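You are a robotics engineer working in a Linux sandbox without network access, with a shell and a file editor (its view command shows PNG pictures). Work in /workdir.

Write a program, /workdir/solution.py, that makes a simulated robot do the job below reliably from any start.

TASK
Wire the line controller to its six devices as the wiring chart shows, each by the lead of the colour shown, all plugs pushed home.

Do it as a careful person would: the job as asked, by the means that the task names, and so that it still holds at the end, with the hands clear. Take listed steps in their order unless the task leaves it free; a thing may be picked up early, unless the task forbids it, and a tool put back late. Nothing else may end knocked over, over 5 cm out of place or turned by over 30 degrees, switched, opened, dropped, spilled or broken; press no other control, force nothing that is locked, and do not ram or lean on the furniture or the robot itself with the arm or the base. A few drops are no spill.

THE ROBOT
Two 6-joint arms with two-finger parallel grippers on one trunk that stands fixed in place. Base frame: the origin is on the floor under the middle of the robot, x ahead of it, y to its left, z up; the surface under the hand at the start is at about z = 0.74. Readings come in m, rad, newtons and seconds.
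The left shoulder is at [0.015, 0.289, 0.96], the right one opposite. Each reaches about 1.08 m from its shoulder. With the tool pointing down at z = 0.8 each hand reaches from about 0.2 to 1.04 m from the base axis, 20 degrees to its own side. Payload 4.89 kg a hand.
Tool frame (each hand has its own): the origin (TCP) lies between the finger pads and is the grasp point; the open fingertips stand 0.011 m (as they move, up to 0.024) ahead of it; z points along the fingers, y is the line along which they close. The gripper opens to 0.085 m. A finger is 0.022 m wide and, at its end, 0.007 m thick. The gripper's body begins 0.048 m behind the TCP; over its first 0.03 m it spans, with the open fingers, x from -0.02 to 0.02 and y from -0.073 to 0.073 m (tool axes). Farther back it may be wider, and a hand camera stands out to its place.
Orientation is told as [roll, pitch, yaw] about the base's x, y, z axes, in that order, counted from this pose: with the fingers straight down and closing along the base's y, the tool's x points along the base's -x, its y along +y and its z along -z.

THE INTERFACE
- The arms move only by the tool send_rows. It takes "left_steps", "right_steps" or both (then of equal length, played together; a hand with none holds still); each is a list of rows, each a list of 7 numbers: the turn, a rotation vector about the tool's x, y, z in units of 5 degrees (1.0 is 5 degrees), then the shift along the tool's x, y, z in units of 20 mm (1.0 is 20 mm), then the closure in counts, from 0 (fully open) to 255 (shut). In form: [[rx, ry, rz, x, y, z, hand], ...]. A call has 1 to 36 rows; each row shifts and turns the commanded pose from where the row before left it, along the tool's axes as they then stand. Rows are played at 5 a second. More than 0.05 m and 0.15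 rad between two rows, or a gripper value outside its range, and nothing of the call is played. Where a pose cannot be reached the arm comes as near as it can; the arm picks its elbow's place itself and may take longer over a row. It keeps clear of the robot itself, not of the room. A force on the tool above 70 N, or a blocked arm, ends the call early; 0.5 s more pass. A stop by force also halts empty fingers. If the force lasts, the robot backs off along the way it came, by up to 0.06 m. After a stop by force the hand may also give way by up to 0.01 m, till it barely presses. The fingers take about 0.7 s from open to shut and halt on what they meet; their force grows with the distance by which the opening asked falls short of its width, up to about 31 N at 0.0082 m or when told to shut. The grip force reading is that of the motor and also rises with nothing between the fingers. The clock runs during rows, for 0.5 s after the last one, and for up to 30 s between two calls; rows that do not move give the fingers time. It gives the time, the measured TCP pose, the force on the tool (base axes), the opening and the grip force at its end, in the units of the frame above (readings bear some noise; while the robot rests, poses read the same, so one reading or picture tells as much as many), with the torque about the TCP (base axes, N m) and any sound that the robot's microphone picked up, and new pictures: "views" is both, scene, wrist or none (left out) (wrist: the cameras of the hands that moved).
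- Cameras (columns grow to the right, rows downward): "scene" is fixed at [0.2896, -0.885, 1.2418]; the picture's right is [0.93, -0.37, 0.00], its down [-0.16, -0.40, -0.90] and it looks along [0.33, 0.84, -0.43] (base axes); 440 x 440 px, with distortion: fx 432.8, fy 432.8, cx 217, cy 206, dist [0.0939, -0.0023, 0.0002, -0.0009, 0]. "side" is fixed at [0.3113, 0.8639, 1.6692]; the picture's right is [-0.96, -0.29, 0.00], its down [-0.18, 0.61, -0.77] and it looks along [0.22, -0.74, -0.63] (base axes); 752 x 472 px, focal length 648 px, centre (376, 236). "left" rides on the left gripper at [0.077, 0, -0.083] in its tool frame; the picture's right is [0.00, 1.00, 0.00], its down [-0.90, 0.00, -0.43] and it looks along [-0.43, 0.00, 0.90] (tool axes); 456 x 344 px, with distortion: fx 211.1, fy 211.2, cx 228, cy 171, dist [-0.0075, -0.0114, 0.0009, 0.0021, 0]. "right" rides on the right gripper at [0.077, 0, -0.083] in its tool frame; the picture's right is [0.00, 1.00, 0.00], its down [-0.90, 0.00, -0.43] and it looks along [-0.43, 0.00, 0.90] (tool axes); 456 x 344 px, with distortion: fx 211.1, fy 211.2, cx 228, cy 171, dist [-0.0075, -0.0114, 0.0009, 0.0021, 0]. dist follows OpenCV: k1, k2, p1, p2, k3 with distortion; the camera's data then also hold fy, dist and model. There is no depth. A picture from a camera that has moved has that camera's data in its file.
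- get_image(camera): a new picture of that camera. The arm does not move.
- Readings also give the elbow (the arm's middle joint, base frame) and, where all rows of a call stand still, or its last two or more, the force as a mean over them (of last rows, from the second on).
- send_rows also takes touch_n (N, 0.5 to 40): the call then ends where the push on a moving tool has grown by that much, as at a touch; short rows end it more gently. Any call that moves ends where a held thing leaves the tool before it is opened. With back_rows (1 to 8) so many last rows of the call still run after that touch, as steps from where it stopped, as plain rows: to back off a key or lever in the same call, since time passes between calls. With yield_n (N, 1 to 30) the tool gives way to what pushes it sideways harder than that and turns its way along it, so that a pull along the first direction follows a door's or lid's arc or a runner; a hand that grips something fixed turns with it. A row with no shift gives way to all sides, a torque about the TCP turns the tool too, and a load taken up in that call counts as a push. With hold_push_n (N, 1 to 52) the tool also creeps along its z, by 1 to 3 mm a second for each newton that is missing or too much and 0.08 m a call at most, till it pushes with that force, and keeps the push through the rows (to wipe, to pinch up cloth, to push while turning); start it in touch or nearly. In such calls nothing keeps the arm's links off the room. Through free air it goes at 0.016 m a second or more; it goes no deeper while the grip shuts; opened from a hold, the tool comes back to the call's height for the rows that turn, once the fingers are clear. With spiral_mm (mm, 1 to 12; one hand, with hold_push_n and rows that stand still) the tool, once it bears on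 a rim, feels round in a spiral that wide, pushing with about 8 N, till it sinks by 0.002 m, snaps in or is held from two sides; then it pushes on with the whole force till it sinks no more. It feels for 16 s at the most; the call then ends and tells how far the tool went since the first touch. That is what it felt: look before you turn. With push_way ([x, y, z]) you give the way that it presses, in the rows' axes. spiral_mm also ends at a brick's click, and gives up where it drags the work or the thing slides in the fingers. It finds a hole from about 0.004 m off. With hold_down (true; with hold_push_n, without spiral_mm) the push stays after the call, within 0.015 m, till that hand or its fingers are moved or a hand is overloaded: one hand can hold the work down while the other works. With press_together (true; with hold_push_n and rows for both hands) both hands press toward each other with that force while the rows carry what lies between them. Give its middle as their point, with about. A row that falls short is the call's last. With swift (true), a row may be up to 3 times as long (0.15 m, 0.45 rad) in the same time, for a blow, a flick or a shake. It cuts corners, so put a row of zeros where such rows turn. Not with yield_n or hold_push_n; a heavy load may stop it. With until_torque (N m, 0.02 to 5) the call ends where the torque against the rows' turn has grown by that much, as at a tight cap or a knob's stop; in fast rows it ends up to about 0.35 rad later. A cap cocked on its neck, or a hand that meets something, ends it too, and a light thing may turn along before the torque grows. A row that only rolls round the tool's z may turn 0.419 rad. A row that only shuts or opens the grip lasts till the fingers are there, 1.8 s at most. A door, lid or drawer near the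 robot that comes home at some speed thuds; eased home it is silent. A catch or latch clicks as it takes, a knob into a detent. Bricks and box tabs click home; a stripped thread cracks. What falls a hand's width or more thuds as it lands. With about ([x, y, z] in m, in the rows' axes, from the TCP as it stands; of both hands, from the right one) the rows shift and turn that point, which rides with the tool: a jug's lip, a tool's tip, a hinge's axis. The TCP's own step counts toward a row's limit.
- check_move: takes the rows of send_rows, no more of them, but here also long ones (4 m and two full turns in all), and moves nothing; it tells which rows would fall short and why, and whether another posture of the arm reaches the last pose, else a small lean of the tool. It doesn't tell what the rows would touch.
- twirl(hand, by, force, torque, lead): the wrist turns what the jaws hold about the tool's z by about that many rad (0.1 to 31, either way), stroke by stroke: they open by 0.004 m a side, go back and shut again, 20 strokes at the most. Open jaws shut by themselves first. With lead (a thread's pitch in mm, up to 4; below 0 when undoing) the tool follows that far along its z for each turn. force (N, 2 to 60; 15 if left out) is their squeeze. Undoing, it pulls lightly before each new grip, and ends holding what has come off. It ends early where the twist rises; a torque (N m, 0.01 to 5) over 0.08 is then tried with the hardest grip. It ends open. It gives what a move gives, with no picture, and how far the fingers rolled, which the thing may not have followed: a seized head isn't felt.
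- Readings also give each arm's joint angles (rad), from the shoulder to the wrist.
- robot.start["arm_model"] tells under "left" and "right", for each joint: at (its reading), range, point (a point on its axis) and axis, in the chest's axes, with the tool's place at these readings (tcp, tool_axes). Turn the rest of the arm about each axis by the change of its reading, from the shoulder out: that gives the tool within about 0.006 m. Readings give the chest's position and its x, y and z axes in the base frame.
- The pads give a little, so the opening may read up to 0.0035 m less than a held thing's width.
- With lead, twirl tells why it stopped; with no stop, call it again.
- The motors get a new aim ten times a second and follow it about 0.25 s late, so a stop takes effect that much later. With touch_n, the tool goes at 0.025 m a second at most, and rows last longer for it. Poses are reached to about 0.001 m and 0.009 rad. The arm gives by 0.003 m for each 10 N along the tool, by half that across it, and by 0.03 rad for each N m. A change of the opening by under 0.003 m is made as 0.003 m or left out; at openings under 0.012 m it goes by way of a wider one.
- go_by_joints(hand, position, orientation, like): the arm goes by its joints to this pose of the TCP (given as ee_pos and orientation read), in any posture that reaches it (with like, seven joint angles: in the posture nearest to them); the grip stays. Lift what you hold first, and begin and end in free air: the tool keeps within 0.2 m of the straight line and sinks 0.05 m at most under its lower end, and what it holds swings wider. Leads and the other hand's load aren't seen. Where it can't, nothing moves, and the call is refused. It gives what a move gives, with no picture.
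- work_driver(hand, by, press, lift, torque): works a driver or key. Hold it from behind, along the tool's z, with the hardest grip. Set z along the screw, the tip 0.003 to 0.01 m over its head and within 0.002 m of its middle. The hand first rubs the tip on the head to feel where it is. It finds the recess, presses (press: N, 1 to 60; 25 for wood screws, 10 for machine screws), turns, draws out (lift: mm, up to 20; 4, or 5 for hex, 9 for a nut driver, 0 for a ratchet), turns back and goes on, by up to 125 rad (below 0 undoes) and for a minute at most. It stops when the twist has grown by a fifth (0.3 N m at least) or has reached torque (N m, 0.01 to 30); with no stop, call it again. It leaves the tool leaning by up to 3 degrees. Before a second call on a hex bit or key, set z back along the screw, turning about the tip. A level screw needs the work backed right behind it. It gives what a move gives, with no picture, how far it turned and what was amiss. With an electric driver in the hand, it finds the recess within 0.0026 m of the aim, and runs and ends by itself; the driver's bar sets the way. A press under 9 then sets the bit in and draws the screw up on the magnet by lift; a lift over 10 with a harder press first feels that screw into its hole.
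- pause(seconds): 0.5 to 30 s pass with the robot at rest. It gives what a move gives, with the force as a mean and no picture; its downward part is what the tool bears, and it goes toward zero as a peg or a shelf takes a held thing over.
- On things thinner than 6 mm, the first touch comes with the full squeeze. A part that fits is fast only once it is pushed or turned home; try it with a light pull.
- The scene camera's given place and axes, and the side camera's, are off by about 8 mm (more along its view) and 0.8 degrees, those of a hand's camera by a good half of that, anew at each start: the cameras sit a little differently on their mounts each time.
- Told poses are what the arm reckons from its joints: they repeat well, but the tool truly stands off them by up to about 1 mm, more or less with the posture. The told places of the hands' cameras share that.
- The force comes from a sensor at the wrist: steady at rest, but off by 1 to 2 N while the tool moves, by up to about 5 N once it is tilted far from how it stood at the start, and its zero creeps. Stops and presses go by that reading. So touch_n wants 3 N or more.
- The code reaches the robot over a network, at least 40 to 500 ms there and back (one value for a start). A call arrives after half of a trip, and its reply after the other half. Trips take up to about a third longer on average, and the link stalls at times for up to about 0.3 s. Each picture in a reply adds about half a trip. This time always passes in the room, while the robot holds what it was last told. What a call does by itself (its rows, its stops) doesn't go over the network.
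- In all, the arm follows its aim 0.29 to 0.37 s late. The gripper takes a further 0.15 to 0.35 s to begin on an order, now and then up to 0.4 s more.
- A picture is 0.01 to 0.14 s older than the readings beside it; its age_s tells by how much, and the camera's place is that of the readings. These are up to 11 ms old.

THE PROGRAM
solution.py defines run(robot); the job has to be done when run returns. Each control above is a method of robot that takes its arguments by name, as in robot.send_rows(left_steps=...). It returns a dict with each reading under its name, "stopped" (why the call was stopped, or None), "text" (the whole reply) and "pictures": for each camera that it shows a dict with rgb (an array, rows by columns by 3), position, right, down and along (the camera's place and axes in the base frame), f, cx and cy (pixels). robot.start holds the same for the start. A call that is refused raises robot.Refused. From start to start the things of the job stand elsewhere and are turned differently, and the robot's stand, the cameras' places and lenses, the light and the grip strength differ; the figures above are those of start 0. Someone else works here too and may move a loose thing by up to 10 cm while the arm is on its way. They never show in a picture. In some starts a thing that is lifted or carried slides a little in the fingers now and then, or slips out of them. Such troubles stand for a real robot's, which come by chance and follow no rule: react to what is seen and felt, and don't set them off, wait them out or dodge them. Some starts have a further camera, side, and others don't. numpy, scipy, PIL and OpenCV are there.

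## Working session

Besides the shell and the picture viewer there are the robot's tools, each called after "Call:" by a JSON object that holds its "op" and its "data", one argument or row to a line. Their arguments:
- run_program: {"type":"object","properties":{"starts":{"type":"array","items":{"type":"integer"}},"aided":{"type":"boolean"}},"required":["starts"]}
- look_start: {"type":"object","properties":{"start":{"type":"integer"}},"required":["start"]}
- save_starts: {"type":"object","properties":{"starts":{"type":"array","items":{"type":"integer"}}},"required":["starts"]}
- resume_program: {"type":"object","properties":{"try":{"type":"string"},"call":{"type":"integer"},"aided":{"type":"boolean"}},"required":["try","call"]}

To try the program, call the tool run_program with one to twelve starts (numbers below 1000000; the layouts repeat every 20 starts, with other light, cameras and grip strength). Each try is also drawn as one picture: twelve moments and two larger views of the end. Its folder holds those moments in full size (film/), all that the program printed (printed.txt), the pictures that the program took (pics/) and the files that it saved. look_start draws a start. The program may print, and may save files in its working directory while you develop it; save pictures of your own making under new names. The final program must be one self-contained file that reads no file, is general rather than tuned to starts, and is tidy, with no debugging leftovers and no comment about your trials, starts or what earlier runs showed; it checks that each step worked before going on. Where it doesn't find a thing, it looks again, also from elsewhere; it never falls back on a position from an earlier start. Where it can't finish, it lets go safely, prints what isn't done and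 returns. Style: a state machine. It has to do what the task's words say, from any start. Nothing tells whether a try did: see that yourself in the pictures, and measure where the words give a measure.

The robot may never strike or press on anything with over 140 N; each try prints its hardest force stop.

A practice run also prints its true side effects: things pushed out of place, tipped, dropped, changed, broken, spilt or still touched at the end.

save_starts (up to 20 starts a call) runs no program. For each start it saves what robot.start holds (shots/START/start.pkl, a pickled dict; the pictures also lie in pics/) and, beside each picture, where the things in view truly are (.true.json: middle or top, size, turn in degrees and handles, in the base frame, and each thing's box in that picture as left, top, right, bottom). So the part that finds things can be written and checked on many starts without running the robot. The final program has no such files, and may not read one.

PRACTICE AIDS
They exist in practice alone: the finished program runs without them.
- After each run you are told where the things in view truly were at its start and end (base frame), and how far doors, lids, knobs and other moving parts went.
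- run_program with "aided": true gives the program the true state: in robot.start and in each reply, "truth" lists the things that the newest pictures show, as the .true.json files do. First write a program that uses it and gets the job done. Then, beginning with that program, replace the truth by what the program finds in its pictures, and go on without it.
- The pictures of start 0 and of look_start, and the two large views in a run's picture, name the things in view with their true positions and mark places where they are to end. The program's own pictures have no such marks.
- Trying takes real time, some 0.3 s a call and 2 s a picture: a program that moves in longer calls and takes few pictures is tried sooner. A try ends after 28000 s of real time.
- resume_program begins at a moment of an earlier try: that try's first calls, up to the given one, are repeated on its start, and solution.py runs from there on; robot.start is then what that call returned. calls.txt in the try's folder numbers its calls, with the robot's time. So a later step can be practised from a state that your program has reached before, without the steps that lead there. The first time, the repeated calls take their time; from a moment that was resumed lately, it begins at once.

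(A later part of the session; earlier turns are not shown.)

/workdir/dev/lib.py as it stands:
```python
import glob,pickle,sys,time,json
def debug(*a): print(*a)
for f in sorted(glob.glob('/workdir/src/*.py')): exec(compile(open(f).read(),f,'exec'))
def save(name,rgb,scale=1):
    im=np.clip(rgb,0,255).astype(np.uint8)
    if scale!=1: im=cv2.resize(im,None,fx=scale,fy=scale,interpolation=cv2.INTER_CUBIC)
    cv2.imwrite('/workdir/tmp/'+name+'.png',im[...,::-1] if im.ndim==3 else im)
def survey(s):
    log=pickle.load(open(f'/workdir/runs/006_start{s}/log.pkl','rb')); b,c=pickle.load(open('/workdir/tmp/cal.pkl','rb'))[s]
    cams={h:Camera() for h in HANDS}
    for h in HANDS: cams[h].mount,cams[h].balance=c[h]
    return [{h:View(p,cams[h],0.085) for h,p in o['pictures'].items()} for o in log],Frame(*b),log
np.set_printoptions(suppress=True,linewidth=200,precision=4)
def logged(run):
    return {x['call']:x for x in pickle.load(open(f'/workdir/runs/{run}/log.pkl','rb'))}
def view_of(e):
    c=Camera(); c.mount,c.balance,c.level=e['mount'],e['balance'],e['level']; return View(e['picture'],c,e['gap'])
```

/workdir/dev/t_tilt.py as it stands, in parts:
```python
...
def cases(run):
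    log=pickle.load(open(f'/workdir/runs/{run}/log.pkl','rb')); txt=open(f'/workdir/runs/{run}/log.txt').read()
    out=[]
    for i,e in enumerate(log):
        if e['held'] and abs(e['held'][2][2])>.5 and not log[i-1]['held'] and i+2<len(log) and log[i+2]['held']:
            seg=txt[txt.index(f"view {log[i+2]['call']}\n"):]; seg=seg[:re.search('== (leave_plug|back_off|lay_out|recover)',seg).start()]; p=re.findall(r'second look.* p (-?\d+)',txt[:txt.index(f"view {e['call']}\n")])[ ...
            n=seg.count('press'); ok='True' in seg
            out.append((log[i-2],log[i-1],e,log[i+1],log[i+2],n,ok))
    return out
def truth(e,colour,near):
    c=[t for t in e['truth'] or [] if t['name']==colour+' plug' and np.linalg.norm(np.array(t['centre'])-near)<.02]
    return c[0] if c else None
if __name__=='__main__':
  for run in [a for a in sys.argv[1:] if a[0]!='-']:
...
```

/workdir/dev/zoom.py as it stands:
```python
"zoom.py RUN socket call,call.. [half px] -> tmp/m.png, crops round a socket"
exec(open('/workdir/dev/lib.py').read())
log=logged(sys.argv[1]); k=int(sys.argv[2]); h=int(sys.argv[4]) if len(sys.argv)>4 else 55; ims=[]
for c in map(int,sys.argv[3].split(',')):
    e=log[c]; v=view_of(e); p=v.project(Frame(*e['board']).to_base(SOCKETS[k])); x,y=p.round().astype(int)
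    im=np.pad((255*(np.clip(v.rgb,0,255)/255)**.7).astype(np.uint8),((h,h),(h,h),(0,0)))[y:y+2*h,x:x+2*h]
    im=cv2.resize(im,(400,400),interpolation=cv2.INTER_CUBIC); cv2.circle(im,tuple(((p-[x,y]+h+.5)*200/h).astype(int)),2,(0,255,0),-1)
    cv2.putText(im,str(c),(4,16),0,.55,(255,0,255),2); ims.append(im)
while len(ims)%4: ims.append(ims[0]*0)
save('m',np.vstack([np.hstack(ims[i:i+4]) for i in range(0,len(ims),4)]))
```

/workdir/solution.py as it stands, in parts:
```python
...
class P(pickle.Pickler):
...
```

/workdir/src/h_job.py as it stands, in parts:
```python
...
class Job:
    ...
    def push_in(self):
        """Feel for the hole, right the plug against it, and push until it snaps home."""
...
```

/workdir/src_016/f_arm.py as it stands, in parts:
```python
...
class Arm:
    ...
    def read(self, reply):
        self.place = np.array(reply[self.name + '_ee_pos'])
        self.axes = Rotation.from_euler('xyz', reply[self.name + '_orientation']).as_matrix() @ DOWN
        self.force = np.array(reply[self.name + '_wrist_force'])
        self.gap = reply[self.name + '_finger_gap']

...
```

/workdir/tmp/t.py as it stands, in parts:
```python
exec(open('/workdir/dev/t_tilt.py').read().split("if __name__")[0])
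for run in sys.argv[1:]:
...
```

Call:
{"op": "run_program", "data": {
  "starts": [112,113,114,115,116,117,118,119],
  "aided": true
}}

```text
start 112: the program ran to its end; ended at 1247 s after 593 calls; force stops 0; side effects: none; picture: runs/021_start112/film.png
truly, at the start (base frame, m): red lead middle [0.822, 0.39, 0.743]; red plug middle [0.712, 0.358, 0.746], turned -66.0 degrees; red plug middle [0.725, 0.329, 0.746], turned -66.0 degrees; white lead middle [0.667, -0.258, 0.743]; white plug middle [0.553, -0.244, 0.746], turned -89.0 degrees; white plug middle [0.554, -0.276, 0.746], turned -89.0 degrees; blue lead middle [0.612, 0.051, 0.776]; blue plug middle [0.543, 0.132, 0.746], turned -125.0 degrees; blue plug middle [0.525, 0.106, 0.746], turned -125.0 degrees; yellow lead middle [0.807, -0.295, 0.743]; yellow plug middle [0.696, -0.322, 0.746], turned -68.0 degrees; yellow plug middle [0.708, -0.352, 0.746], turned -68.0 degrees; purple lead middle [0.718, 0.218, 0.743]; purple plug middle [0.605, 0.235, 0.746], turned -90.0 degrees; purple plug middle [0.605, 0.203, 0.746], turned -90.0 degrees; orange lead middle [0.631, -0.156, 0.744]
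truly, at the end (base frame, m): red lead middle [0.753, 0.123, 0.799]; red plug middle [0.679, 0.042, 0.788], turned -118.0 degrees; red plug middle [0.799, 0.115, 0.802], turned -9.0 degrees; white lead middle [0.778, 0.124, 0.829]; white plug middle [0.679, 0.147, 0.788], turned -49.0 degrees; white plug middle [0.799, 0.074, 0.802], turned 150.0 degrees; blue lead middle [0.779, -0.026, 0.812]; blue plug middle [0.679, -0.064, 0.788], turned -169.0 degrees; blue plug middle [0.799, 0.035, 0.802], turned 42.0 degrees; yellow lead middle [0.789, 0.09, 0.842]; yellow plug middle [0.679, 0.095, 0.788], turned -99.0 degrees; yellow plug middle [0.799, -0.005, 0.802], turned -30.0 degrees; purple lead middle [0.777, -0.061, 0.814]; purple plug middle [0.679, -0.117, 0.788], turned -97.0 degrees; purple plug middle [0.799, -0.045, 0.803], turned 102.0 degrees; orange lead middle [0.781, -0.067, 0.821]
chart: port 1 red to device 3, port 2 white to device 1, port 3 blue to device 5, port 4 yellow to device 2, port 5 purple to device 6, port 6 orange to device 4
12 of 12 plugs are home
END 1246 filled [0, 1, 2, 3, 4, 5, 6, 7, 8, 9, 10, 11] looks [2, 2, 3, 4, 2, 11]

start 113: the program ran to its end; ended at 1056 s after 471 calls; force stops 0; side effects: none; picture: runs/021_start113/film.png
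truly, at the start (base frame, m): red lead middle [0.588, 0.243, 0.743]; red plug middle [0.474, 0.256, 0.746], turned -89.0 degrees; red plug middle [0.475, 0.225, 0.746], turned -89.0 degrees; white lead middle [0.571, -0.225, 0.765]; white plug middle [0.469, -0.261, 0.746], turned -56.0 degrees; white plug middle [0.486, -0.288, 0.746], turned -56.0 degrees; blue lead middle [0.593, 0.048, 0.762]; blue plug middle [0.492, 0.053, 0.746], turned -89.0 degrees; blue plug middle [0.492, 0.022, 0.746], turned -92.0 degrees; yellow lead middle [0.677, -0.34, 0.744]; yellow plug middle [0.562, -0.381, 0.746], turned -64.0 degrees; yellow plug middle [0.594, -0.407, 0.746], turned -67.0 degrees; purple lead middle [0.747, 0.234, 0.743]; purple plug middle [0.639, 0.196, 0.746], turned -62.0 degrees; purple plug middle [0.654, 0.167, 0.746], turned -62.0 degrees; orange lead middle [0.694, -0.309, 0.743]
truly, at the end (base frame, m): red lead middle [0.708, 0.02, 0.799]; red plug middle [0.629, -0.058, 0.788], turned -133.0 degrees; red plug middle [0.749, 0.015, 0.802], turned 11.0 degrees; white lead middle [0.721, 0.042, 0.823]; white plug middle [0.63, 0.048, 0.788], turned -64.0 degrees; white plug middle [0.749, -0.025, 0.802], turned -178.0 degrees; blue lead middle [0.7, -0.133, 0.826]; blue plug middle [0.749, -0.065, 0.802], turned 179.0 degrees; blue plug middle [0.629, -0.164, 0.788], turned -78.0 degrees; yellow lead middle [0.731, -0.052, 0.827]; yellow plug middle [0.629, -0.005, 0.788], turned -81.0 degrees; yellow plug middle [0.749, -0.106, 0.802], turned 146.0 degrees; purple lead middle [0.724, -0.15, 0.826]; purple plug middle [0.629, -0.217, 0.788], turned -110.0 degrees; purple plug middle [0.749, -0.145, 0.802], turned 23.0 degrees; orange lead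 middle [0.708, -0.107, 0.836]
chart: port 1 red to device 3, port 2 white to device 1, port 3 blue to device 5, port 4 yellow to device 2, port 5 purple to device 6, port 6 orange to device 4
unsure: the blue lead snapped into its port, but was not seen there afterwards
12 of 12 plugs are home
END 1056 filled [0, 1, 2, 3, 4, 5, 6, 7, 8, 9, 10, 11] looks [2, 3, 4, 3, 2, 2]

start 114: the program ran to its end; ended at 999 s after 507 calls; force stops 0; side effects: none; picture: runs/021_start114/film.png
truly, at the start (base frame, m): red lead middle [0.654, 0.347, 0.743]; red plug middle [0.582, 0.319, 0.746], turned -121.0 degrees; red plug middle [0.566, 0.292, 0.746], turned -121.0 degrees; white lead middle [0.844, -0.21, 0.743]; white plug middle [0.733, -0.186, 0.746], turned -94.0 degrees; white plug middle [0.73, -0.218, 0.746], turned -94.0 degrees; blue lead middle [0.672, 0.282, 0.747]; blue plug middle [0.571, 0.23, 0.746], turned -55.0 degrees; blue plug middle [0.59, 0.204, 0.746], turned -55.0 degrees; yellow lead middle [0.856, -0.331, 0.743]; yellow plug middle [0.746, -0.298, 0.746], turned -99.0 degrees; yellow plug middle [0.741, -0.329, 0.746], turned -99.0 degrees; purple lead middle [0.771, 0.276, 0.743]; purple plug middle [0.675, 0.337, 0.746], turned -115.0 degrees; purple plug middle [0.661, 0.308, 0.746], turned -115.0 degrees; orange lead middle [0.686, -0.12, 0.744]
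truly, at the end (base frame, m): red lead middle [0.795, 0.156, 0.795]; red plug middle [0.729, 0.091, 0.788], turned -125.0 degrees; red plug middle [0.849, 0.165, 0.802], turned -171.0 degrees; white lead middle [0.833, 0.204, 0.85]; white plug middle [0.849, 0.125, 0.802], turned 134.0 degrees; white plug middle [0.729, 0.198, 0.788], turned -135.0 degrees; blue lead middle [0.821, 0.021, 0.809]; blue plug middle [0.849, 0.085, 0.802], turned -42.0 degrees; blue plug middle [0.729, -0.014, 0.788], turned -153.0 degrees; yellow lead middle [0.819, 0.101, 0.824]; yellow plug middle [0.729, 0.145, 0.788], turned -101.0 degrees; yellow plug middle [0.849, 0.045, 0.804], turned 64.0 degrees; purple lead middle [0.823, -0.053, 0.815]; purple plug middle [0.729, -0.068, 0.788], turned -104.0 degrees; purple plug middle [0.849, 0.005, 0.802], turned 133.0 degrees; orange lead middle [0.787, -0.009, 0.833]
chart: port 1 red to device 3, port 2 white to device 1, port 3 blue to device 5, port 4 yellow to device 2, port 5 purple to device 6, port 6 orange to device 4
12 of 12 plugs are home
END 999 filled [0, 1, 2, 3, 4, 5, 6, 7, 8, 9, 10, 11] looks [3, 3, 3, 3, 2, 4]

start 115: the program ran to its end; ended at 873 s after 463 calls; force stops 0; side effects: none; picture: runs/021_start115/film.png
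truly, at the start (base frame, m): red lead middle [0.583, 0.298, 0.743]; red plug middle [0.488, 0.363, 0.746], turned -116.0 degrees; red plug middle [0.474, 0.334, 0.746], turned -116.0 degrees; white lead middle [0.588, -0.212, 0.743]; white plug middle [0.488, -0.157, 0.746], turned -111.0 degrees; white plug middle [0.477, -0.187, 0.746], turned -111.0 degrees; blue lead middle [0.56, 0.22, 0.757]; blue plug middle [0.45, 0.204, 0.746], turned -73.0 degrees; blue plug middle [0.46, 0.173, 0.746], turned -73.0 degrees; yellow lead middle [0.803, -0.337, 0.743]; yellow plug middle [0.691, -0.313, 0.746], turned -94.0 degrees; yellow plug middle [0.689, -0.345, 0.746], turned -94.0 degrees; purple lead middle [0.711, 0.284, 0.743]; purple plug middle [0.617, 0.348, 0.746], turned -116.0 degrees; purple plug middle [0.603, 0.32, 0.746], turned -116.0 degrees; orange lead middle [0.559, -0.108, 0.744]
truly, at the end (base frame, m): red lead middle [0.711, 0.167, 0.799]; red plug middle [0.629, 0.092, 0.788], turned -118.0 degrees; red plug middle [0.749, 0.164, 0.803], turned -40.0 degrees; white lead middle [0.723, 0.204, 0.838]; white plug middle [0.749, 0.124, 0.802], turned -117.0 degrees; white plug middle [0.629, 0.197, 0.788], turned -52.0 degrees; blue lead middle [0.739, 0.051, 0.815]; blue plug middle [0.749, 0.085, 0.802], turned 9.0 degrees; blue plug middle [0.629, -0.015, 0.788], turned -46.0 degrees; yellow lead middle [0.654, 0.093, 0.806]; yellow plug middle [0.628, 0.144, 0.788], turned -64.0 degrees; yellow plug middle [0.749, 0.045, 0.802], turned 135.0 degrees; purple lead middle [0.727, -0.012, 0.812]; purple plug middle [0.629, -0.067, 0.788], turned -116.0 degrees; purple plug middle [0.749, 0.004, 0.802], turned 97.0 degrees; orange lead middle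 [0.707, -0.002, 0.818]
chart: port 1 red to device 3, port 2 white to device 1, port 3 blue to device 5, port 4 yellow to device 2, port 5 purple to device 6, port 6 orange to device 4
12 of 12 plugs are home
END 873 filled [0, 1, 2, 3, 4, 5, 6, 7, 8, 9, 10, 11] looks [2, 2, 3, 2, 2, 6]

start 116: the program ran to its end; ended at 1441 s after 651 calls; force stops 0; side effects: none; picture: runs/021_start116/film.png
truly, at the start (base frame, m): red lead middle [0.627, 0.382, 0.743]; red plug middle [0.514, 0.399, 0.746], turned -90.0 degrees; red plug middle [0.513, 0.367, 0.746], turned -90.0 degrees; white lead middle [0.661, -0.175, 0.743]; white plug middle [0.547, -0.172, 0.746], turned -58.0 degrees; white plug middle [0.563, -0.199, 0.746], turned -58.0 degrees; blue lead middle [0.592, 0.229, 0.743]; blue plug middle [0.52, 0.195, 0.746], turned -108.0 degrees; blue plug middle [0.511, 0.165, 0.746], turned -108.0 degrees; yellow lead middle [0.806, -0.338, 0.743]; yellow plug middle [0.718, -0.266, 0.746], turned -121.0 degrees; yellow plug middle [0.701, -0.293, 0.746], turned -121.0 degrees; purple lead middle [0.644, 0.328, 0.743]; purple plug middle [0.529, 0.335, 0.746], turned -86.0 degrees; purple plug middle [0.532, 0.303, 0.746], turned -86.0 degrees; orange lead middle [0.627, -0.105, 0.744]
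truly, at the end (base frame, m): red lead middle [0.759, 0.17, 0.799]; red plug middle [0.679, 0.092, 0.788], turned -116.0 degrees; red plug middle [0.799, 0.166, 0.803], turned -23.0 degrees; white lead middle [0.734, 0.195, 0.827]; white plug middle [0.799, 0.125, 0.802], turned 130.0 degrees; white plug middle [0.68, 0.198, 0.789], turned -83.0 degrees; blue lead middle [0.774, 0.03, 0.81]; blue plug middle [0.679, -0.015, 0.788], turned -113.0 degrees; blue plug middle [0.799, 0.086, 0.802], turned -170.0 degrees; yellow lead middle [0.712, 0.086, 0.807]; yellow plug middle [0.799, 0.045, 0.802], turned -18.0 degrees; yellow plug middle [0.679, 0.145, 0.788], turned 48.0 degrees; purple lead middle [0.768, -0.048, 0.816]; purple plug middle [0.679, -0.067, 0.788], turned -98.0 degrees; purple plug middle [0.799, 0.005, 0.803], turned 135.0 degrees; orange lead middle [0.773, 0.024, 0.817]
chart: port 1 red to device 3, port 2 white to device 1, port 3 blue to device 5, port 4 yellow to device 2, port 5 purple to device 6, port 6 orange to device 4
12 of 12 plugs are home
END 1441 filled [0, 1, 2, 3, 4, 5, 6, 7, 8, 9, 10, 11] looks [2, 5, 3, 5, 3, 3]

start 117: the program ran to its end; ended at 1291 s after 643 calls; force stops 0; side effects: none; picture: runs/021_start117/film.png
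truly, at the start (base frame, m): red lead middle [0.899, 0.283, 0.743]; red plug middle [0.788, 0.31, 0.746], turned -95.0 degrees; red plug middle [0.785, 0.278, 0.746], turned -95.0 degrees; white lead middle [0.848, -0.305, 0.743]; white plug middle [0.737, -0.281, 0.746], turned -94.0 degrees; white plug middle [0.734, -0.313, 0.746], turned -94.0 degrees; blue lead middle [0.686, 0.099, 0.763]; blue plug middle [0.583, 0.095, 0.746], turned -85.0 degrees; blue plug middle [0.585, 0.064, 0.746], turned -87.0 degrees; yellow lead middle [0.88, -0.423, 0.743]; yellow plug middle [0.775, -0.379, 0.746], turned -105.0 degrees; yellow plug middle [0.766, -0.41, 0.746], turned -105.0 degrees; purple lead middle [0.698, 0.205, 0.743]; purple plug middle [0.584, 0.196, 0.746], turned -78.0 degrees; purple plug middle [0.591, 0.165, 0.746], turned -78.0 degrees; orange lead middle [0.649, -0.198, 0.744]
truly, at the end (base frame, m): red lead middle [0.793, 0.073, 0.795]; red plug middle [0.729, -0.009, 0.788], turned 5.0 degrees; red plug middle [0.849, 0.065, 0.802], turned 36.0 degrees; white lead middle [0.826, 0.102, 0.826]; white plug middle [0.849, 0.025, 0.802], turned -49.0 degrees; white plug middle [0.729, 0.097, 0.788], turned -59.0 degrees; blue lead middle [0.832, -0.082, 0.809]; blue plug middle [0.729, -0.114, 0.788], turned -87.0 degrees; blue plug middle [0.849, -0.016, 0.802], turned 79.0 degrees; yellow lead middle [0.819, 0.033, 0.843]; yellow plug middle [0.728, 0.044, 0.789], turned -63.0 degrees; yellow plug middle [0.849, -0.055, 0.802], turned 151.0 degrees; purple lead middle [0.818, -0.116, 0.816]; purple plug middle [0.729, -0.167, 0.788], turned -112.0 degrees; purple plug middle [0.849, -0.096, 0.803], turned -154.0 degrees; orange lead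 middle [0.783, -0.066, 0.817]
chart: port 1 red to device 3, port 2 white to device 1, port 3 blue to device 5, port 4 yellow to device 2, port 5 purple to device 6, port 6 orange to device 4
12 of 12 plugs are home
END 1290 filled [0, 1, 2, 3, 4, 5, 6, 7, 8, 9, 10, 11] looks [3, 2, 5, 3, 3, 6]

start 118: the program ran to its end; ended at 978 s after 440 calls; force stops 0; side effects: none; picture: runs/021_start118/film.png
truly, at the start (base frame, m): red lead middle [0.683, 0.294, 0.743]; red plug middle [0.608, 0.369, 0.746], turned -115.0 degrees; red plug middle [0.57, 0.345, 0.746], turned -123.0 degrees; white lead middle [0.736, -0.256, 0.743]; white plug middle [0.623, -0.239, 0.746], turned -91.0 degrees; white plug middle [0.623, -0.271, 0.746], turned -91.0 degrees; blue lead middle [0.675, 0.207, 0.743]; blue plug middle [0.564, 0.235, 0.746], turned -96.0 degrees; blue plug middle [0.56, 0.203, 0.746], turned -96.0 degrees; yellow lead middle [0.658, -0.358, 0.743]; yellow plug middle [0.547, -0.333, 0.746], turned -95.0 degrees; yellow plug middle [0.544, -0.365, 0.746], turned -95.0 degrees; purple lead middle [0.708, 0.249, 0.746]; purple plug middle [0.597, 0.283, 0.746], turned 72.0 degrees; purple plug middle [0.6, 0.252, 0.746], turned 93.0 degrees; orange lead middle [0.619, -0.182, 0.743]
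truly, at the end (base frame, m): red lead middle [0.674, 0.122, 0.865]; red plug middle [0.749, 0.115, 0.802], turned -171.0 degrees; red plug middle [0.629, 0.042, 0.788], turned -117.0 degrees; white lead middle [0.724, 0.151, 0.814]; white plug middle [0.749, 0.076, 0.802], turned -67.0 degrees; white plug middle [0.629, 0.147, 0.788], turned -65.0 degrees; blue lead middle [0.742, -0.015, 0.811]; blue plug middle [0.629, -0.065, 0.788], turned -47.0 degrees; blue plug middle [0.749, 0.035, 0.802], turned -172.0 degrees; yellow lead middle [0.657, 0.051, 0.808]; yellow plug middle [0.629, 0.095, 0.788], turned -77.0 degrees; yellow plug middle [0.749, -0.004, 0.802], turned 148.0 degrees; purple lead middle [0.72, -0.052, 0.82]; purple plug middle [0.749, -0.045, 0.802], turned 170.0 degrees; purple plug middle [0.629, -0.117, 0.788], turned -115.0 degrees; orange lead middle [0.678, -0.048, 0.884]
chart: port 1 red to device 3, port 2 white to device 1, port 3 blue to device 5, port 4 yellow to device 2, port 5 purple to device 6, port 6 orange to device 4
12 of 12 plugs are home
END 978 filled [0, 1, 2, 3, 4, 5, 6, 7, 8, 9, 10, 11] looks [2, 2, 3, 2, 2, 4]

start 119: the program ran to its end; ended at 1055 s after 574 calls; force stops 0; side effects: none; picture: runs/021_start119/film.png
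truly, at the start (base frame, m): red lead middle [0.69, 0.327, 0.743]; red plug middle [0.61, 0.41, 0.746], turned -128.0 degrees; red plug middle [0.591, 0.385, 0.746], turned -128.0 degrees; white lead middle [0.525, -0.154, 0.743]; white plug middle [0.441, -0.084, 0.746], turned -82.0 degrees; white plug middle [0.445, -0.116, 0.746], turned -82.0 degrees; blue lead middle [0.538, 0.198, 0.755]; blue plug middle [0.427, 0.202, 0.746], turned -85.0 degrees; blue plug middle [0.429, 0.171, 0.746], turned -85.0 degrees; yellow lead middle [0.597, -0.337, 0.743]; yellow plug middle [0.503, -0.271, 0.746], turned -118.0 degrees; yellow plug middle [0.489, -0.299, 0.746], turned -118.0 degrees; purple lead middle [0.554, 0.253, 0.748]; purple plug middle [0.452, 0.294, 0.746], turned -114.0 degrees; purple plug middle [0.439, 0.265, 0.746], turned -114.0 degrees; orange lead middle [0.693, -0.161, 0.743]
truly, at the end (base frame, m): red lead middle [0.633, 0.188, 0.821]; red plug middle [0.699, 0.166, 0.803], turned 153.0 degrees; red plug middle [0.579, 0.092, 0.788], turned -125.0 degrees; white lead middle [0.596, 0.163, 0.828]; white plug middle [0.579, 0.198, 0.789], turned -77.0 degrees; white plug middle [0.699, 0.126, 0.803], turned 166.0 degrees; blue lead middle [0.603, 0.08, 0.814]; blue plug middle [0.578, -0.015, 0.789], turned 10.0 degrees; blue plug middle [0.699, 0.086, 0.803], turned 170.0 degrees; yellow lead middle [0.679, 0.132, 0.821]; yellow plug middle [0.699, 0.046, 0.803], turned -12.0 degrees; yellow plug middle [0.579, 0.145, 0.788], turned -85.0 degrees; purple lead middle [0.637, 0.016, 0.799]; purple plug middle [0.579, -0.067, 0.788], turned -7.0 degrees; purple plug middle [0.699, 0.006, 0.803], turned 62.0 degrees; orange lead middle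 [0.663, 0.045, 0.837]
chart: port 1 red to device 3, port 2 white to device 1, port 3 blue to device 5, port 4 yellow to device 2, port 5 purple to device 6, port 6 orange to device 4
12 of 12 plugs are home
END 1055 filled [0, 1, 2, 3, 4, 5, 6, 7, 8, 9, 10, 11] looks [2, 3, 7, 4, 4, 2]
```

```bash
cd /workdir && cp -r src src_021 && python dev/brief.py $(ls runs | grep ^021)
```

```text
--- 021_start112
 find_board measure_board study_chart plan_work scan park ['blue']
296s #143 white: take-r 0.99 p2 t-0.8 note flat 1.0 [-2.  -0.8 21.4] S >port sl-0.6 f-0.7 (6:3.3,5N) (16:7.4,16N) (18:11.1,13N*)
702s #337 purple: take-l 0.97 p1 t0.2 note flat 0.0 [-6.  -1.5 27.9] S >device sl-0.6 f-0.0 (6:1.1,7N) try (6:0.9,7N) try (6:3.0,5N) (16:10.4,11N*)
954s #454 orange:
962s #457 orange: scan take-r 0.98 p-2 t5.3 note gap 0.0105 give_way
996s #476 orange:
1000s #478 orange: take-r 0.98 p-3 t5.5 note gap 0.0105 give_way unplug !heard: pop >device sl0.0 f-1.0 (6:3.1,4N) (16:11.1,11N*)
1081s #513 orange:
1090s #516 orange: scan take-r 0.99 p1 t-0.5 U lay_out @[0.4386 -0.0117 0.7467] 180 0.48
1182s #561 orange: take-r 0.97 p2 t-0.9 note flat 0.2 [-0.9  0.  27. ] S >port sl-1.4 f-0.5 (6:3.3,5N) (16:10.6,11N*) inspect note unseen {} finish
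--- 021_start113
 find_board measure_board study_chart plan_work scan park ['white', 'blue']
119s #55 blue: take-l 0.61 p-8 t0.2 U lay_out @[0.3301 0.2339 0.7468] 165 0.61
381s #171 white: take-r 0.98 p-6 t-0.7 S >port sl-1.2 f0.0 (6:1.6,8N) (16:10.2,14N*)
685s #306 yellow:
959s #425 orange: take-r 0.95 p20 t-0.8 note flat 0.2 [-1.2 -4.1 28.5] S >port sl0.6 f-0.2 (6:3.0,5N) (16:10.5,15N*) inspect note unseen {8: 'blue'} finish
--- 021_start114
 find_board measure_board study_chart plan_work scan park []
120s #64 red:
128s #67 red: take-r 0.97 p-5 t-0.8 S >port sl-1.2 f-0.3 (6:2.7,5N) (16:6.8,16N) (18:10.6,12N*)
614s #313 yellow: take-r 0.95 p21 t-0.9 note flat 0.2 [ 6.1 -0.1 20. ] S >port sl1.2 f-0.4 (6:3.3,6N) (16:7.9,16N) (18:9.3,19N*)
936s #475 orange: take-r 0.98 p9 t-0.7 note flat 2.1 [-3.5 -2.3 29. ] S >port sl-0.6 f-0.2 (6:2.9,5N) (16:10.7,11N*) inspect note unseen {} finish
--- 021_start115
 find_board measure_board study_chart plan_work scan park ['blue', 'orange']
427s #225 blue: take-r 0.99 p4 t-0.6 note flat 0.2 [-5.7 -5.1 26.5] S >port sl-1.2 f2.7 (6:3.2,4N) (16:10.9,13N*)
706s #372 orange:
711s #374 orange: scan take-l 0.99 p-1 t0.2 S >device sl0.4 f-0.5 (6:3.4,5N) (16:10.7,12N*)
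776s #411 orange:
818s #433 orange: take-r 1.0 p-4 t-0.4 S >port sl-1.4 f-0.9 (6:3.1,4N) (16:11.4,11N*) inspect note unseen {} finish
--- 021_start116
 find_board measure_board study_chart plan_work scan park ['white', 'blue', 'orange']
280s #130 red: take-r 0.99 p-2 t-1.1 S >port sl-0.2 f-0.6 (6:3.4,6N) (16:6.9,18N) (18:7.3,20N) (18:10.9,14N*)
344s #160 white: take-r 0.99 p-2 t-1.1 S >device sl-0.8 f-0.5 (6:3.0,4N) (16:6.8,16N) (18:7.3,19N) (18:7.3,19N) back_off #190 sl-0.6 f-0.4 (6:3.2,4N) (16:7.2,17N) (18:10.8,13N*)
443s #206 white:
447s #208 white: take-l 0.97 p16 t5.4 U lay_out @[0.4397 0.199 0.7471] 180 0.48
632s #291 blue: take-r 0.99 p-1 t-1.0 S >port sl-0.4 f0.2 (6:2.7,5N) (16:7.2,18N) (18:8.7,20N) (18:8.8,20N) back_off #319 sl-1.4 f-0.3 (6:3.2,5N) (16:10.2,12N*)
725s #334 yellow: take-r 0.99 p-2 t-0.1 S >device sl-1.0 f-0.8 (6:1.4,6N) try (6:3.0,4N) (16:6.2,18N) (18:7.5,19N) (18:9.5,15N) back_off #366 sl-2.4 f-0.6 (6:1.7,6N) (16:6.9,16N) (18:7.4,18N) (18:7.5,18N) back_off #381 sl-1.6 lay_out @[0.4596 0.0665 0.7471] 75 0.0
1175s #528 purple:
1184s #531 purple: take-r 0.97 p2 t-1.0 note flat -0.2 [-2.8 -0.7 28.8] S >port sl-1.0 f-0.1 (6:2.8,4N) (16:6.7,16N) (18:7.9,19N) (18:7.9,19N) back_off #560 sl-0.6 f-0.1 (6:2.8,5N) (16:10.1,10N*)
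1274s #575 orange: take-r 0.97 p-1 t-0.9 S >device sl0.6 f-0.5 (6:3.1,5N) (16:7.0,17N) (18:11.0,14N*)
1342s #606 orange: take-r 0.84 p-1 t-1.2 S >port sl-1.4 f0.1 (6:2.9,6N) (16:7.8,18N) (18:9.0,18N) (18:9.0,18N) back_off #633 sl-1.4 f-0.5 (6:3.2,4N) (16:10.6,11N*) inspect note unseen {} finish
--- 021_start117
 find_board measure_board study_chart plan_work scan park ['blue', 'orange']
497s #246 blue:
820s #407 purple: take-r 0.96 p-5 t-0.3 S >port sl-2.0 f-0.9 (6:2.6,5N) (16:5.8,19N) (18:6.3,22N) (18:6.3,22N) back_off #435 sl0.0 f-1.0 (6:3.6,4N) (16:6.7,18N) (18:7.1,22N) (18:7.1,22N) back_off #450 sl-0.6 f-0.7 (6:2.7,4N) (16:6.4,20N) (18:6.8,22N) (18:6.8,22N) back_off #465 sl-0.2 f-0.6 (6:3.2,4N) (16:7.0,19N) (18:8.1,19N) (18:8.1,20N) back_off #480 sl0.0 f-0.6 (6:0.3,10N) try (6:1.5,6N) try (6:1.5,4N) try (6:1.5,6N) try (6:1.9,4N) (16:7.2,16N) (18:7.5,19N) (18:8.6,18N) back_off #503 lay_out @[0.4865 -0.168 0.7471] 180 0.48
1032s #512 purple: take-r 0.94 p25 t-0.9 note flat 0.2 [ 0.5 -4.4 29.9] S >port sl-3.4 f-0.6 (6:3.3,4N) (16:6.6,19N) (18:7.5,20N) (18:7.6,20N) back_off #541 sl-0.2 f-0.6 (6:2.0,6N) (16:6.9,18N) (18:10.1,15N*)
1119s #557 orange: take-r 0.92 p4 t-0.4 note flat -0.1 [-3.5 -1.1 29. ] S >device sl-2.8 f-0.8 (6:2.3,7N) (16:7.2,17N) (18:11.1,15N*)
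1188s #590 orange:
1192s #592 orange: scan
1208s #601 orange:
1214s #603 orange: scan take-r 0.8 p-2 t-1.2 S >port sl0.2 f-0.6 (6:3.1,4N) (16:10.8,11N*) inspect note unseen {} finish
--- 021_start118
 find_board measure_board study_chart plan_work scan park []
66s #33 red: take-l 1.0 p-2 t0.2 S >device !heard: thud sl0.6 f-1.1 (6:3.3,5N) (16:11.3,12N*)
901s #405 orange:
910s #408 orange: take-r 0.98 p0 t-1.0 S >port sl-3.2 f0.1 (6:2.9,6N) (16:10.0,15N*) inspect note unseen {} finish
--- 021_start119
 find_board measure_board study_chart plan_work scan park ['white', 'blue', 'purple']
285s #156 white: take-r 1.0 p-1 t-1.3 S >device sl-3.2 f-0.6 (6:3.2,4N) (16:7.2,18N) (18:11.3,13N*)
399s #215 blue: take-r 0.97 p-4 t10.3 give_way
415s #225 blue: take_cord t-1.2 U lay_out @[0.3594 0.0071 0.7474] -90 0.02
455s #243 blue: !heard: thud, thud !heard: thud, thud scan take_cord t-1.3 U lay_out @[0.3194 -0.0129 0.7474] 105 0.03
501s #268 blue: scan take-r 0.99 p-3 t-1.5 S >device sl0.4 f-0.8 (6:2.2,6N) (16:10.9,12N*)
563s #305 blue: take-r 0.89 p-11 t2.8 U lay_out @[0.343 -0.0541 0.7474] -170 0.51
597s #324 blue: take-r 0.99 p-3 t-1.2 S >port sl-0.8 f0.1 (6:3.2,6N) (16:6.7,19N) (18:10.4,16N*)
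644s #352 yellow: take-r 0.99 p0 t-1.2 S >device sl-1.6 f-0.8 (6:3.0,4N) (16:7.0,18N) (18:7.5,20N) (18:7.5,20N) back_off #382 sl-0.8 f-0.3 (6:3.1,5N) (16:6.9,20N) (18:11.0,16N*)
729s #398 yellow:
824s #448 purple:
934s #509 orange: take-r 0.98 p-2 t-1.2 S >device sl-0.8 f-0.8 (6:2.1,6N) (16:7.5,19N) (18:11.1,16N*)
993s #540 orange: take-r 0.97 p4 t-1.1 note flat 0.0 [-4.2 -2.4 24. ] S >port sl-1.6 f-0.7 (6:3.5,5N) (16:11.0,13N*) inspect note unseen {} finish
```

```bash
cd /workdir && awk '/call 313/,/call 350/' runs/021_start114/log.txt | grep "press\|view\|floor" | tr '\n' ';' | cut -c1-900; python - <<'E'
exec(open('/workdir/dev/lib.py').read())
log=logged('021_start114')
for c in sorted(log):
    if c>330:
        t=[t for t in log[c]['truth'] if t['name']=='yellow plug' and t['centre'][0]>.8]
        if t: print(c,t[0]['centre'],t[0]['tilt'],t[0]['foot_top_z'],end=' | ')
print(sorted(log)[-8:])
E
```

```text
[623] view 316;[626] view 318;[628] view 320;[643] view 328;[651] view 332;[656] floor True -0.4;[662] view 336;[665] press 9 0.0055 tip [ 0.7  0.  -3.3] F [-0.6  1.5  5.5] False;[668] press 9 0.0165 tip [ 0.3  0.3 -7.9] F [-1.1  4.3 16.3] False;[670] press 9 0.0185 tip [ 0.2  0.4 -9.3] F [-1.   4.5 18.6] True;[684] view 347;[687] view 349;[689] view 351;[699] view 357;[716] view 364;[721] floor True -0.9;[726] view 368;[729] press 5 0.0055 tip [ 0.1 -0.4 -3.1] F [-1.3  0.   4.2] False;[733] press 5 0.0165 tip [  0.1  -0.3 -11.3] F [-1.1  0.9 11.2] True;[747] view 378;[750] view 380;[752] view 382;[762] view 388;[770] view 392;[775] floor True -0.3;[781] view 396;[784] press 10 0.0055 tip [ 0.5  0.5 -2.8] F [ 1.3 -0.1  3.8] False;[787] press 10 0.0165 tip [  0.5   0.6 -10.4] F [ 1.5  2.1 11.7] True;[799] view 405;[801] view 407;[804] view 409;[813] view 415;[845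] view 427;[848] view 429;
332 [0.849, 0.031, 0.851] 4 [0.827, 0.875] | 336 [0.85, 0.043, 0.815] 4 [0.791, 0.839] | 347 [0.849, 0.045, 0.804] 1 [0.78, 0.828] | 349 [0.849, 0.045, 0.804] 1 [0.78, 0.828] | 351 [0.849, 0.045, 0.804] 1 [0.78, 0.828] | 357 [0.849, 0.045, 0.804] 1 [0.78, 0.828] | 364 [0.849, 0.045, 0.804] 1 [0.78, 0.828] | 368 [0.849, 0.045, 0.804] 1 [0.78, 0.828] | 378 [0.849, 0.045, 0.804] 1 [0.78, 0.828] | 380 [0.849, 0.045, 0.804] 1 [0.78, 0.828] | 382 [0.849, 0.045, 0.804] 1 [0.78, 0.828] | 388 [0.849, 0.045, 0.804] 1 [0.78, 0.828] | 392 [0.849, 0.045, 0.804] 1 [0.78, 0.828] | 396 [0.849, 0.045, 0.804] 1 [0.78, 0.828] | 405 [0.849, 0.045, 0.804] 1 [0.78, 0.828] | 407 [0.849, 0.045, 0.804] 1 [0.78, 0.828] | 409 [0.849, 0.045, 0.804] 1 [0.78, 0.828] | 415 [0.849, 0.045, 0.804] 1 [0.78, 0.828] | 427 [0.849, 0.045, 0.804] 1 [0.78, 0.828] | 429 [0.849, 0.045, 0.804] 1 [0.78, 0.828] | 431 [0.849, 0.045, 0.804] 1 [0.78, 0.828] | 437 [0.849, 0.045, 0.804] 1 [0.78, 0.828] | 444 [0.849, 0.045, 0.804] 1 [0.78, 0.828] | 448 [0.849, 0.045, 0.804] 1 [0.78, 0.828] | 458 [0.849, 0.045, 0.804] 1 [0.78, 0.828] | 460 [0.849, 0.045, 0.804] 1 [0.78, 0.828] | 462 [0.849, 0.045, 0.804] 1 [0.78, 0.828] | 468 [0.849, 0.045, 0.804] 1 [0.78, 0.828] | 477 [0.849, 0.045, 0.804] 1 [0.78, 0.828] | 479 [0.849, 0.045, 0.804] 1 [0.78, 0.828] | 481 [0.849, 0.045, 0.804] 1 [0.78, 0.828] | 489 [0.849, 0.045, 0.804] 1 [0.78, 0.828] | 493 [0.849, 0.045, 0.804] 1 [0.78, 0.828] | 497 [0.849, 0.045, 0.804] 1 [0.78, 0.828] | 506 [0.849, 0.045, 0.804] 1 [0.78, 0.828] | [468, 477, 479, 481, 489, 493, 497, 506]
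```

```bash
cd /workdir && python dev/zoom.py 021_start114 9 332,336,364,368,392,396,493,506 40
```

```text
(no output)
```

View /workdir/tmp/m.png

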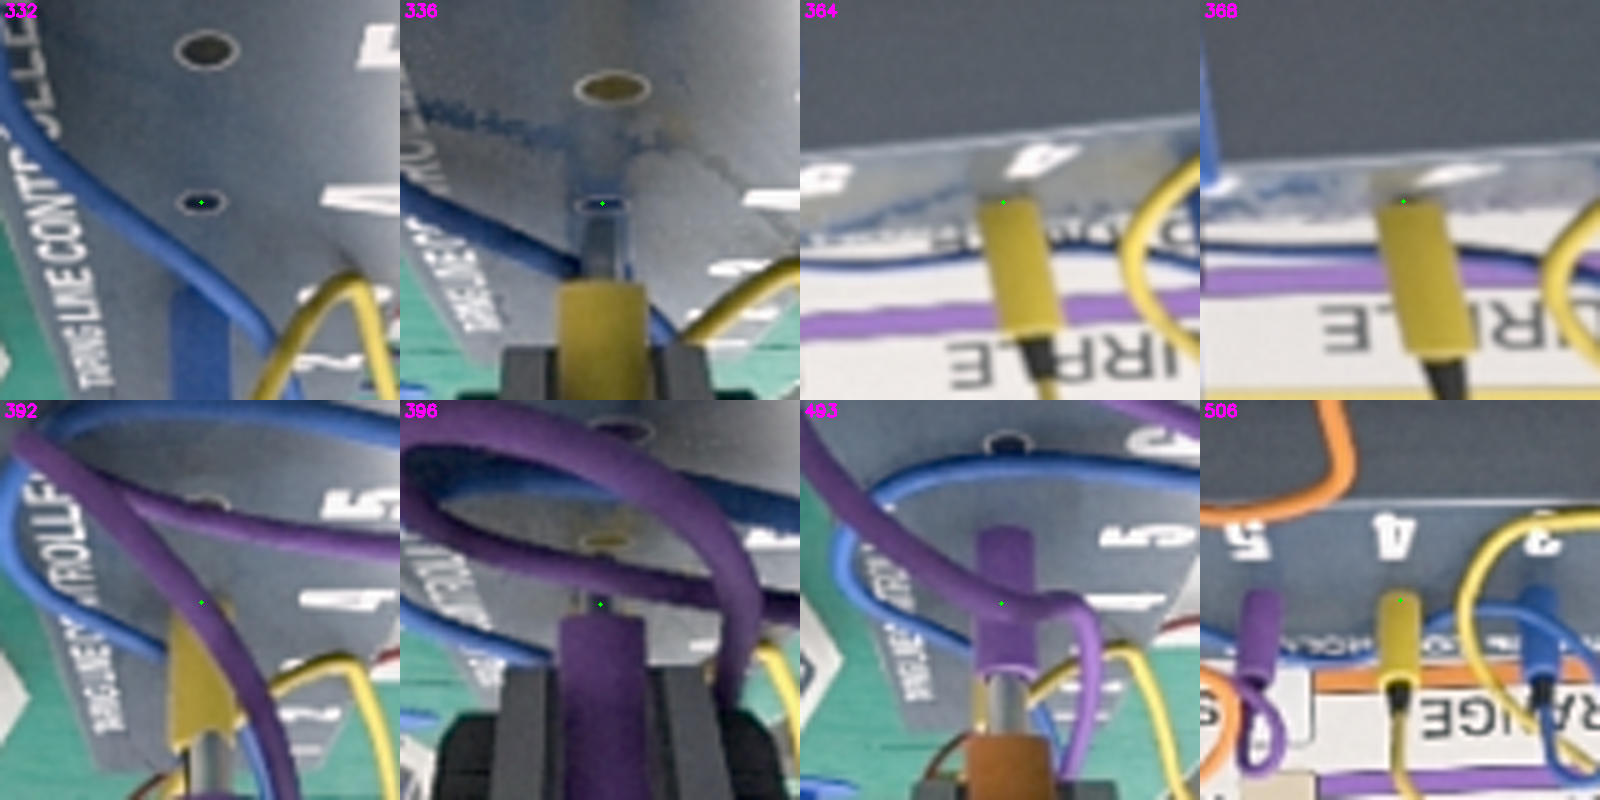

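```bash
cd /workdir && cat > dev/t_push.py <<'E'
exec(open('/workdir/dev/t_tilt.py').read().split("if __name__")[0])
rows=[]
for run in [a for a in sys.argv[1:] if a[0]!='-']:
    log=logged(run); calls=sorted(log); txt=open(f'/workdir/runs/{run}/log.txt').read()
    for m in re.finditer(r'view (\d+)\n[^\n]*== push_in[^\n]*\n(.*?)== (leave_plug|back_off)',txt,re.S):
        c=int(m[1]); P=[(int(p[1]),float(p[2]),np.array(p[3].split(),float),np.array(p[4].split(),float),p[5]=='True') for p in re.finditer(r'press (\d+) (\S+) tip \[(.*?)\] F \[(.*?)\] (\w+)',m[2])]
        ts=[]
        for e in (log[calls[calls.index(c)-1]],log[c]):
            t=truth(e,e['held'][0],e['place']+e['axes']@e['held'][1]); ts.append(t['tilt'] if t else -1)
        k=P[0][0]; seated=[t for t in log[calls[-1]]['truth'] if t['name']==log[c]['held'][0]+' plug' and (t['centre'][2]>.795)==(k>5)]
        first=[p for p in P if p[1]<.006]; deep=[p for p in P if p[1]>.006]
        rows.append((run[-3:],c,k,ts,first,deep,seated[0]['centre'][2] if seated else 0))
if __name__=='__main__':
  for r,c,k,ts,first,deep,z in rows:
    if not deep or not deep[0][4]: print(r,c,k,ts,len(first),first[-1][3],'|',*[f"{p[2]}{p[3]}{'*'*p[4]}".replace('  ',' ') for p in deep[:2]],z)
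  ok=[x for x in rows if x[5] and x[5][0][4]]
  print(len(ok),len(rows),'tilt before/after ok',np.bincount([x[3][0] for x in ok if x[3][0]>=0]),np.bincount([x[3][1] for x in ok if x[3][1]>=0]))
  print('first F ok',np.percentile([x[4][-1][3] for x in ok],[5,25,50,75,95],axis=0).round(1).T)
E
python dev/t_push.py $(ls runs | grep ^021); python dev/t_push.py $(ls runs | grep '^01[56]') | tail -4
```

```text
112 165 7 [1, 1] 1 [0.4 0.7 4.6] | [ 0.2 -0.3 -7.4][ 0.1 2.6 15.9] [ 0.5 -0.3 -11.1][ 0.7 2.4 12.8]* 0.802
114 87 6 [2, 2] 1 [0.8 2.6 4.9] | [ 0.4 0.5 -6.8][-0.4 5.1 16.1] [ 0.6  1. -10.6][ 0.4 4.9 12.4]* 0.802
114 336 9 [4, 4] 1 [-0.6  1.5  5.5] | [ 0.3 0.3 -7.9][-1.1 4.3 16.3] [ 0.2 0.4 -9.3][-1.  4.5 18.6]* 0.804
116 151 6 [0, 1] 1 [-0.   1.4  5.8] | [ 0.5 0. -6.9][-0.4 3.3 17.7] [ 0.8 0. -7.3][-0.7 3.7 20.2] 0.803
116 183 0 [1, 1] 1 [ 0.4 -0.5  4.2] | [ 0.3 -0.6 -6.8][-1. -0.3 16. ] [ 0.7 -0.6 -7.3][-1. -0.7 18.7] 0.789
116 198 0 [4, 4] 1 [2.  0.1 4.2] | [ 0.4 -0.5 -7.2][ 0.4 -0.1 16.6] [ 0.3 -0.5 -10.8][-2.2 -0.9 13. ]* 0.789
116 312 8 [2, 2] 1 [0.7 0.6 5.4] | [ 0. -0.4 -7.2][-0.4 3.4 17.9] [ 0.1 -0.8 -8.7][-0.3 3.8 19.8] 0.802
116 357 1 [1, 1] 2 [ 0.2 -2.6  4.2] | [ 1.5 -0.3 -6.2][ 0.2 -2.9 17.7] [ 1.3 -0.3 -7.5][ 1.3 -2.2 18.6] 0.788
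116 374 1 [1, 1] 1 [-1.5 -0.8  6.1] | [ 0.4 -0.4 -6.9][-0.8 -2.5 15.9] [ 0.9 -0.4 -7.4][-0.7 -3.6 18.3] 0.788
116 553 10 [1, 1] 1 [-0.9  1.4  4. ] | [-0.4 -0.2 -6.7][-0.3 2.3 16.3] [-0.1 -0.3 -7.9][-1.4 3.3 18.9] 0.803
116 598 3 [-1, -1] 1 [-1.3 -3.4  5.3] | [-0.2 -0.6 -7. ][-0.7 -2.8 16.9] [ -0.1 -0.9 -11. ][ 0.2 -2.8 14.2]* 0
116 626 11 [-1, -1] 1 [0.4 1.5 5.5] | [-0.9 -0.4 -7.8][-0.5 3.8 17.5] [-0.6 -0.1 -9. ][-0.5 3.6 18.1] 0
117 428 10 [0, 0] 1 [ 1.4 -3.6  4.8] | [-0.2 -1.1 -5.8][ 1.8 -0.7 19.1] [-0.7 -1.1 -6.3][ 0.7 -1.1 22.2] 0.803
117 443 10 [3, 3] 1 [-1.3 -0.8  4.1] | [-0.7 -1.3 -6.7][-0.1 3.2 18.5] [-0.8 -1.5 -7.1][ 0.1 3.9 22.1] 0.803
117 458 10 [4, 4] 1 [ 0.5 -2.6  4.3] | [-0.5 -1.3 -6.4][-0.3 2.5 19.8] [-0.6 -1.2 -6.8][ 1.8 1.2 22.3] 0.803
117 473 10 [4, 4] 1 [-1.5 -3.3  3.6] | [-0.7 -1.2 -7. ][-2.1 -0.9 18.7] [-0.7 -1.5 -8.1][-1.7 -1.5 19.3] 0.803
117 488 10 [4, 3] 5 [0.9 1.  4.5] | [-0.1 -1.2 -7.2][ 2.  0.1 16.3] [-0.2 -1.2 -7.5][ 1.7 1. 19.1] 0.803
117 534 10 [0, 1] 1 [ 1.5 -3.2  3.9] | [ 0.6 -1. -6.6][ 1.6 1.1 18.9] [ 0.3 -1. -7.5][ 0.4 0.8 20.2] 0.803
117 549 10 [1, 1] 1 [ 1.4 -2.2  6. ] | [-0. -0.8 -6.9][ 1. -1.2 17.5] [ 0.1 -1.1 -10.1][ 2. -0.9 15. ]* 0.803
117 582 3 [-1, -1] 1 [1.5 0.1 6.6] | [-0.1 0.1 -7.2][-0.2 0.4 17.3] [ 0.8  0.2 -11.1][ 0.3 -0.1 14.9]* 0
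119 180 0 [2, 1] 1 [-0.3 -1.3  4. ] | [ 0.4 -0.5 -7.2][-1.6 -2.8 17.7] [ -0.1 -0.8 -11.3][-0.9 -2.6 13.3]* 0.789
119 344 8 [1, 1] 1 [-1.7  3.4  6.4] | [-0.1 -0.1 -6.7][-1.1 3.4 19.1] [ -0.5 -0.1 -10.4][-2.  3.6 16.5]* 0.803
119 375 1 [1, 1] 1 [-0.7 -1.9  3.9] | [ 0.5 -0.8 -7. ][-1.5 -3.8 17.5] [ 0.8 -0.8 -7.5][ 0.3 -3.9 20.5] 0.788
119 390 1 [4, 6] 1 [ 0.9 -1.2  5.2] | [ 0.4 -0.5 -6.9][-1.2 -4. 19.9] [ -0.2 -0.8 -11. ][-1.1 -4. 15.8]* 0.788
119 532 3 [-1, -1] 1 [-1.  -1.5  5.5] | [ 0.8 -0.6 -7.5][-1.6 -4.3 18.7] [ 0.  -1. -11.1][-2.2 -4.4 15.6]* 0
85 110 tilt before/after ok [13 41 10  4  2  0  0  0  1] [16 41  7  3  3  0  0  0  1]
first F ok [[-1.2 -0.2  0.2  1.   2.1]
 [-1.9 -0.4  0.6  1.4  2.7]
 [ 3.8  4.2  4.7  5.2  6. ]]
134 169 tilt before/after ok [26 61 15  5  2  2  3] [24 62 15  6  3  2  2]
first F ok [[-1.8 -0.4  0.   0.3  1.1]
 [-2.3 -0.5  0.3  1.3  3.2]
 [ 3.7  4.4  4.8  5.4  6.1]]
```

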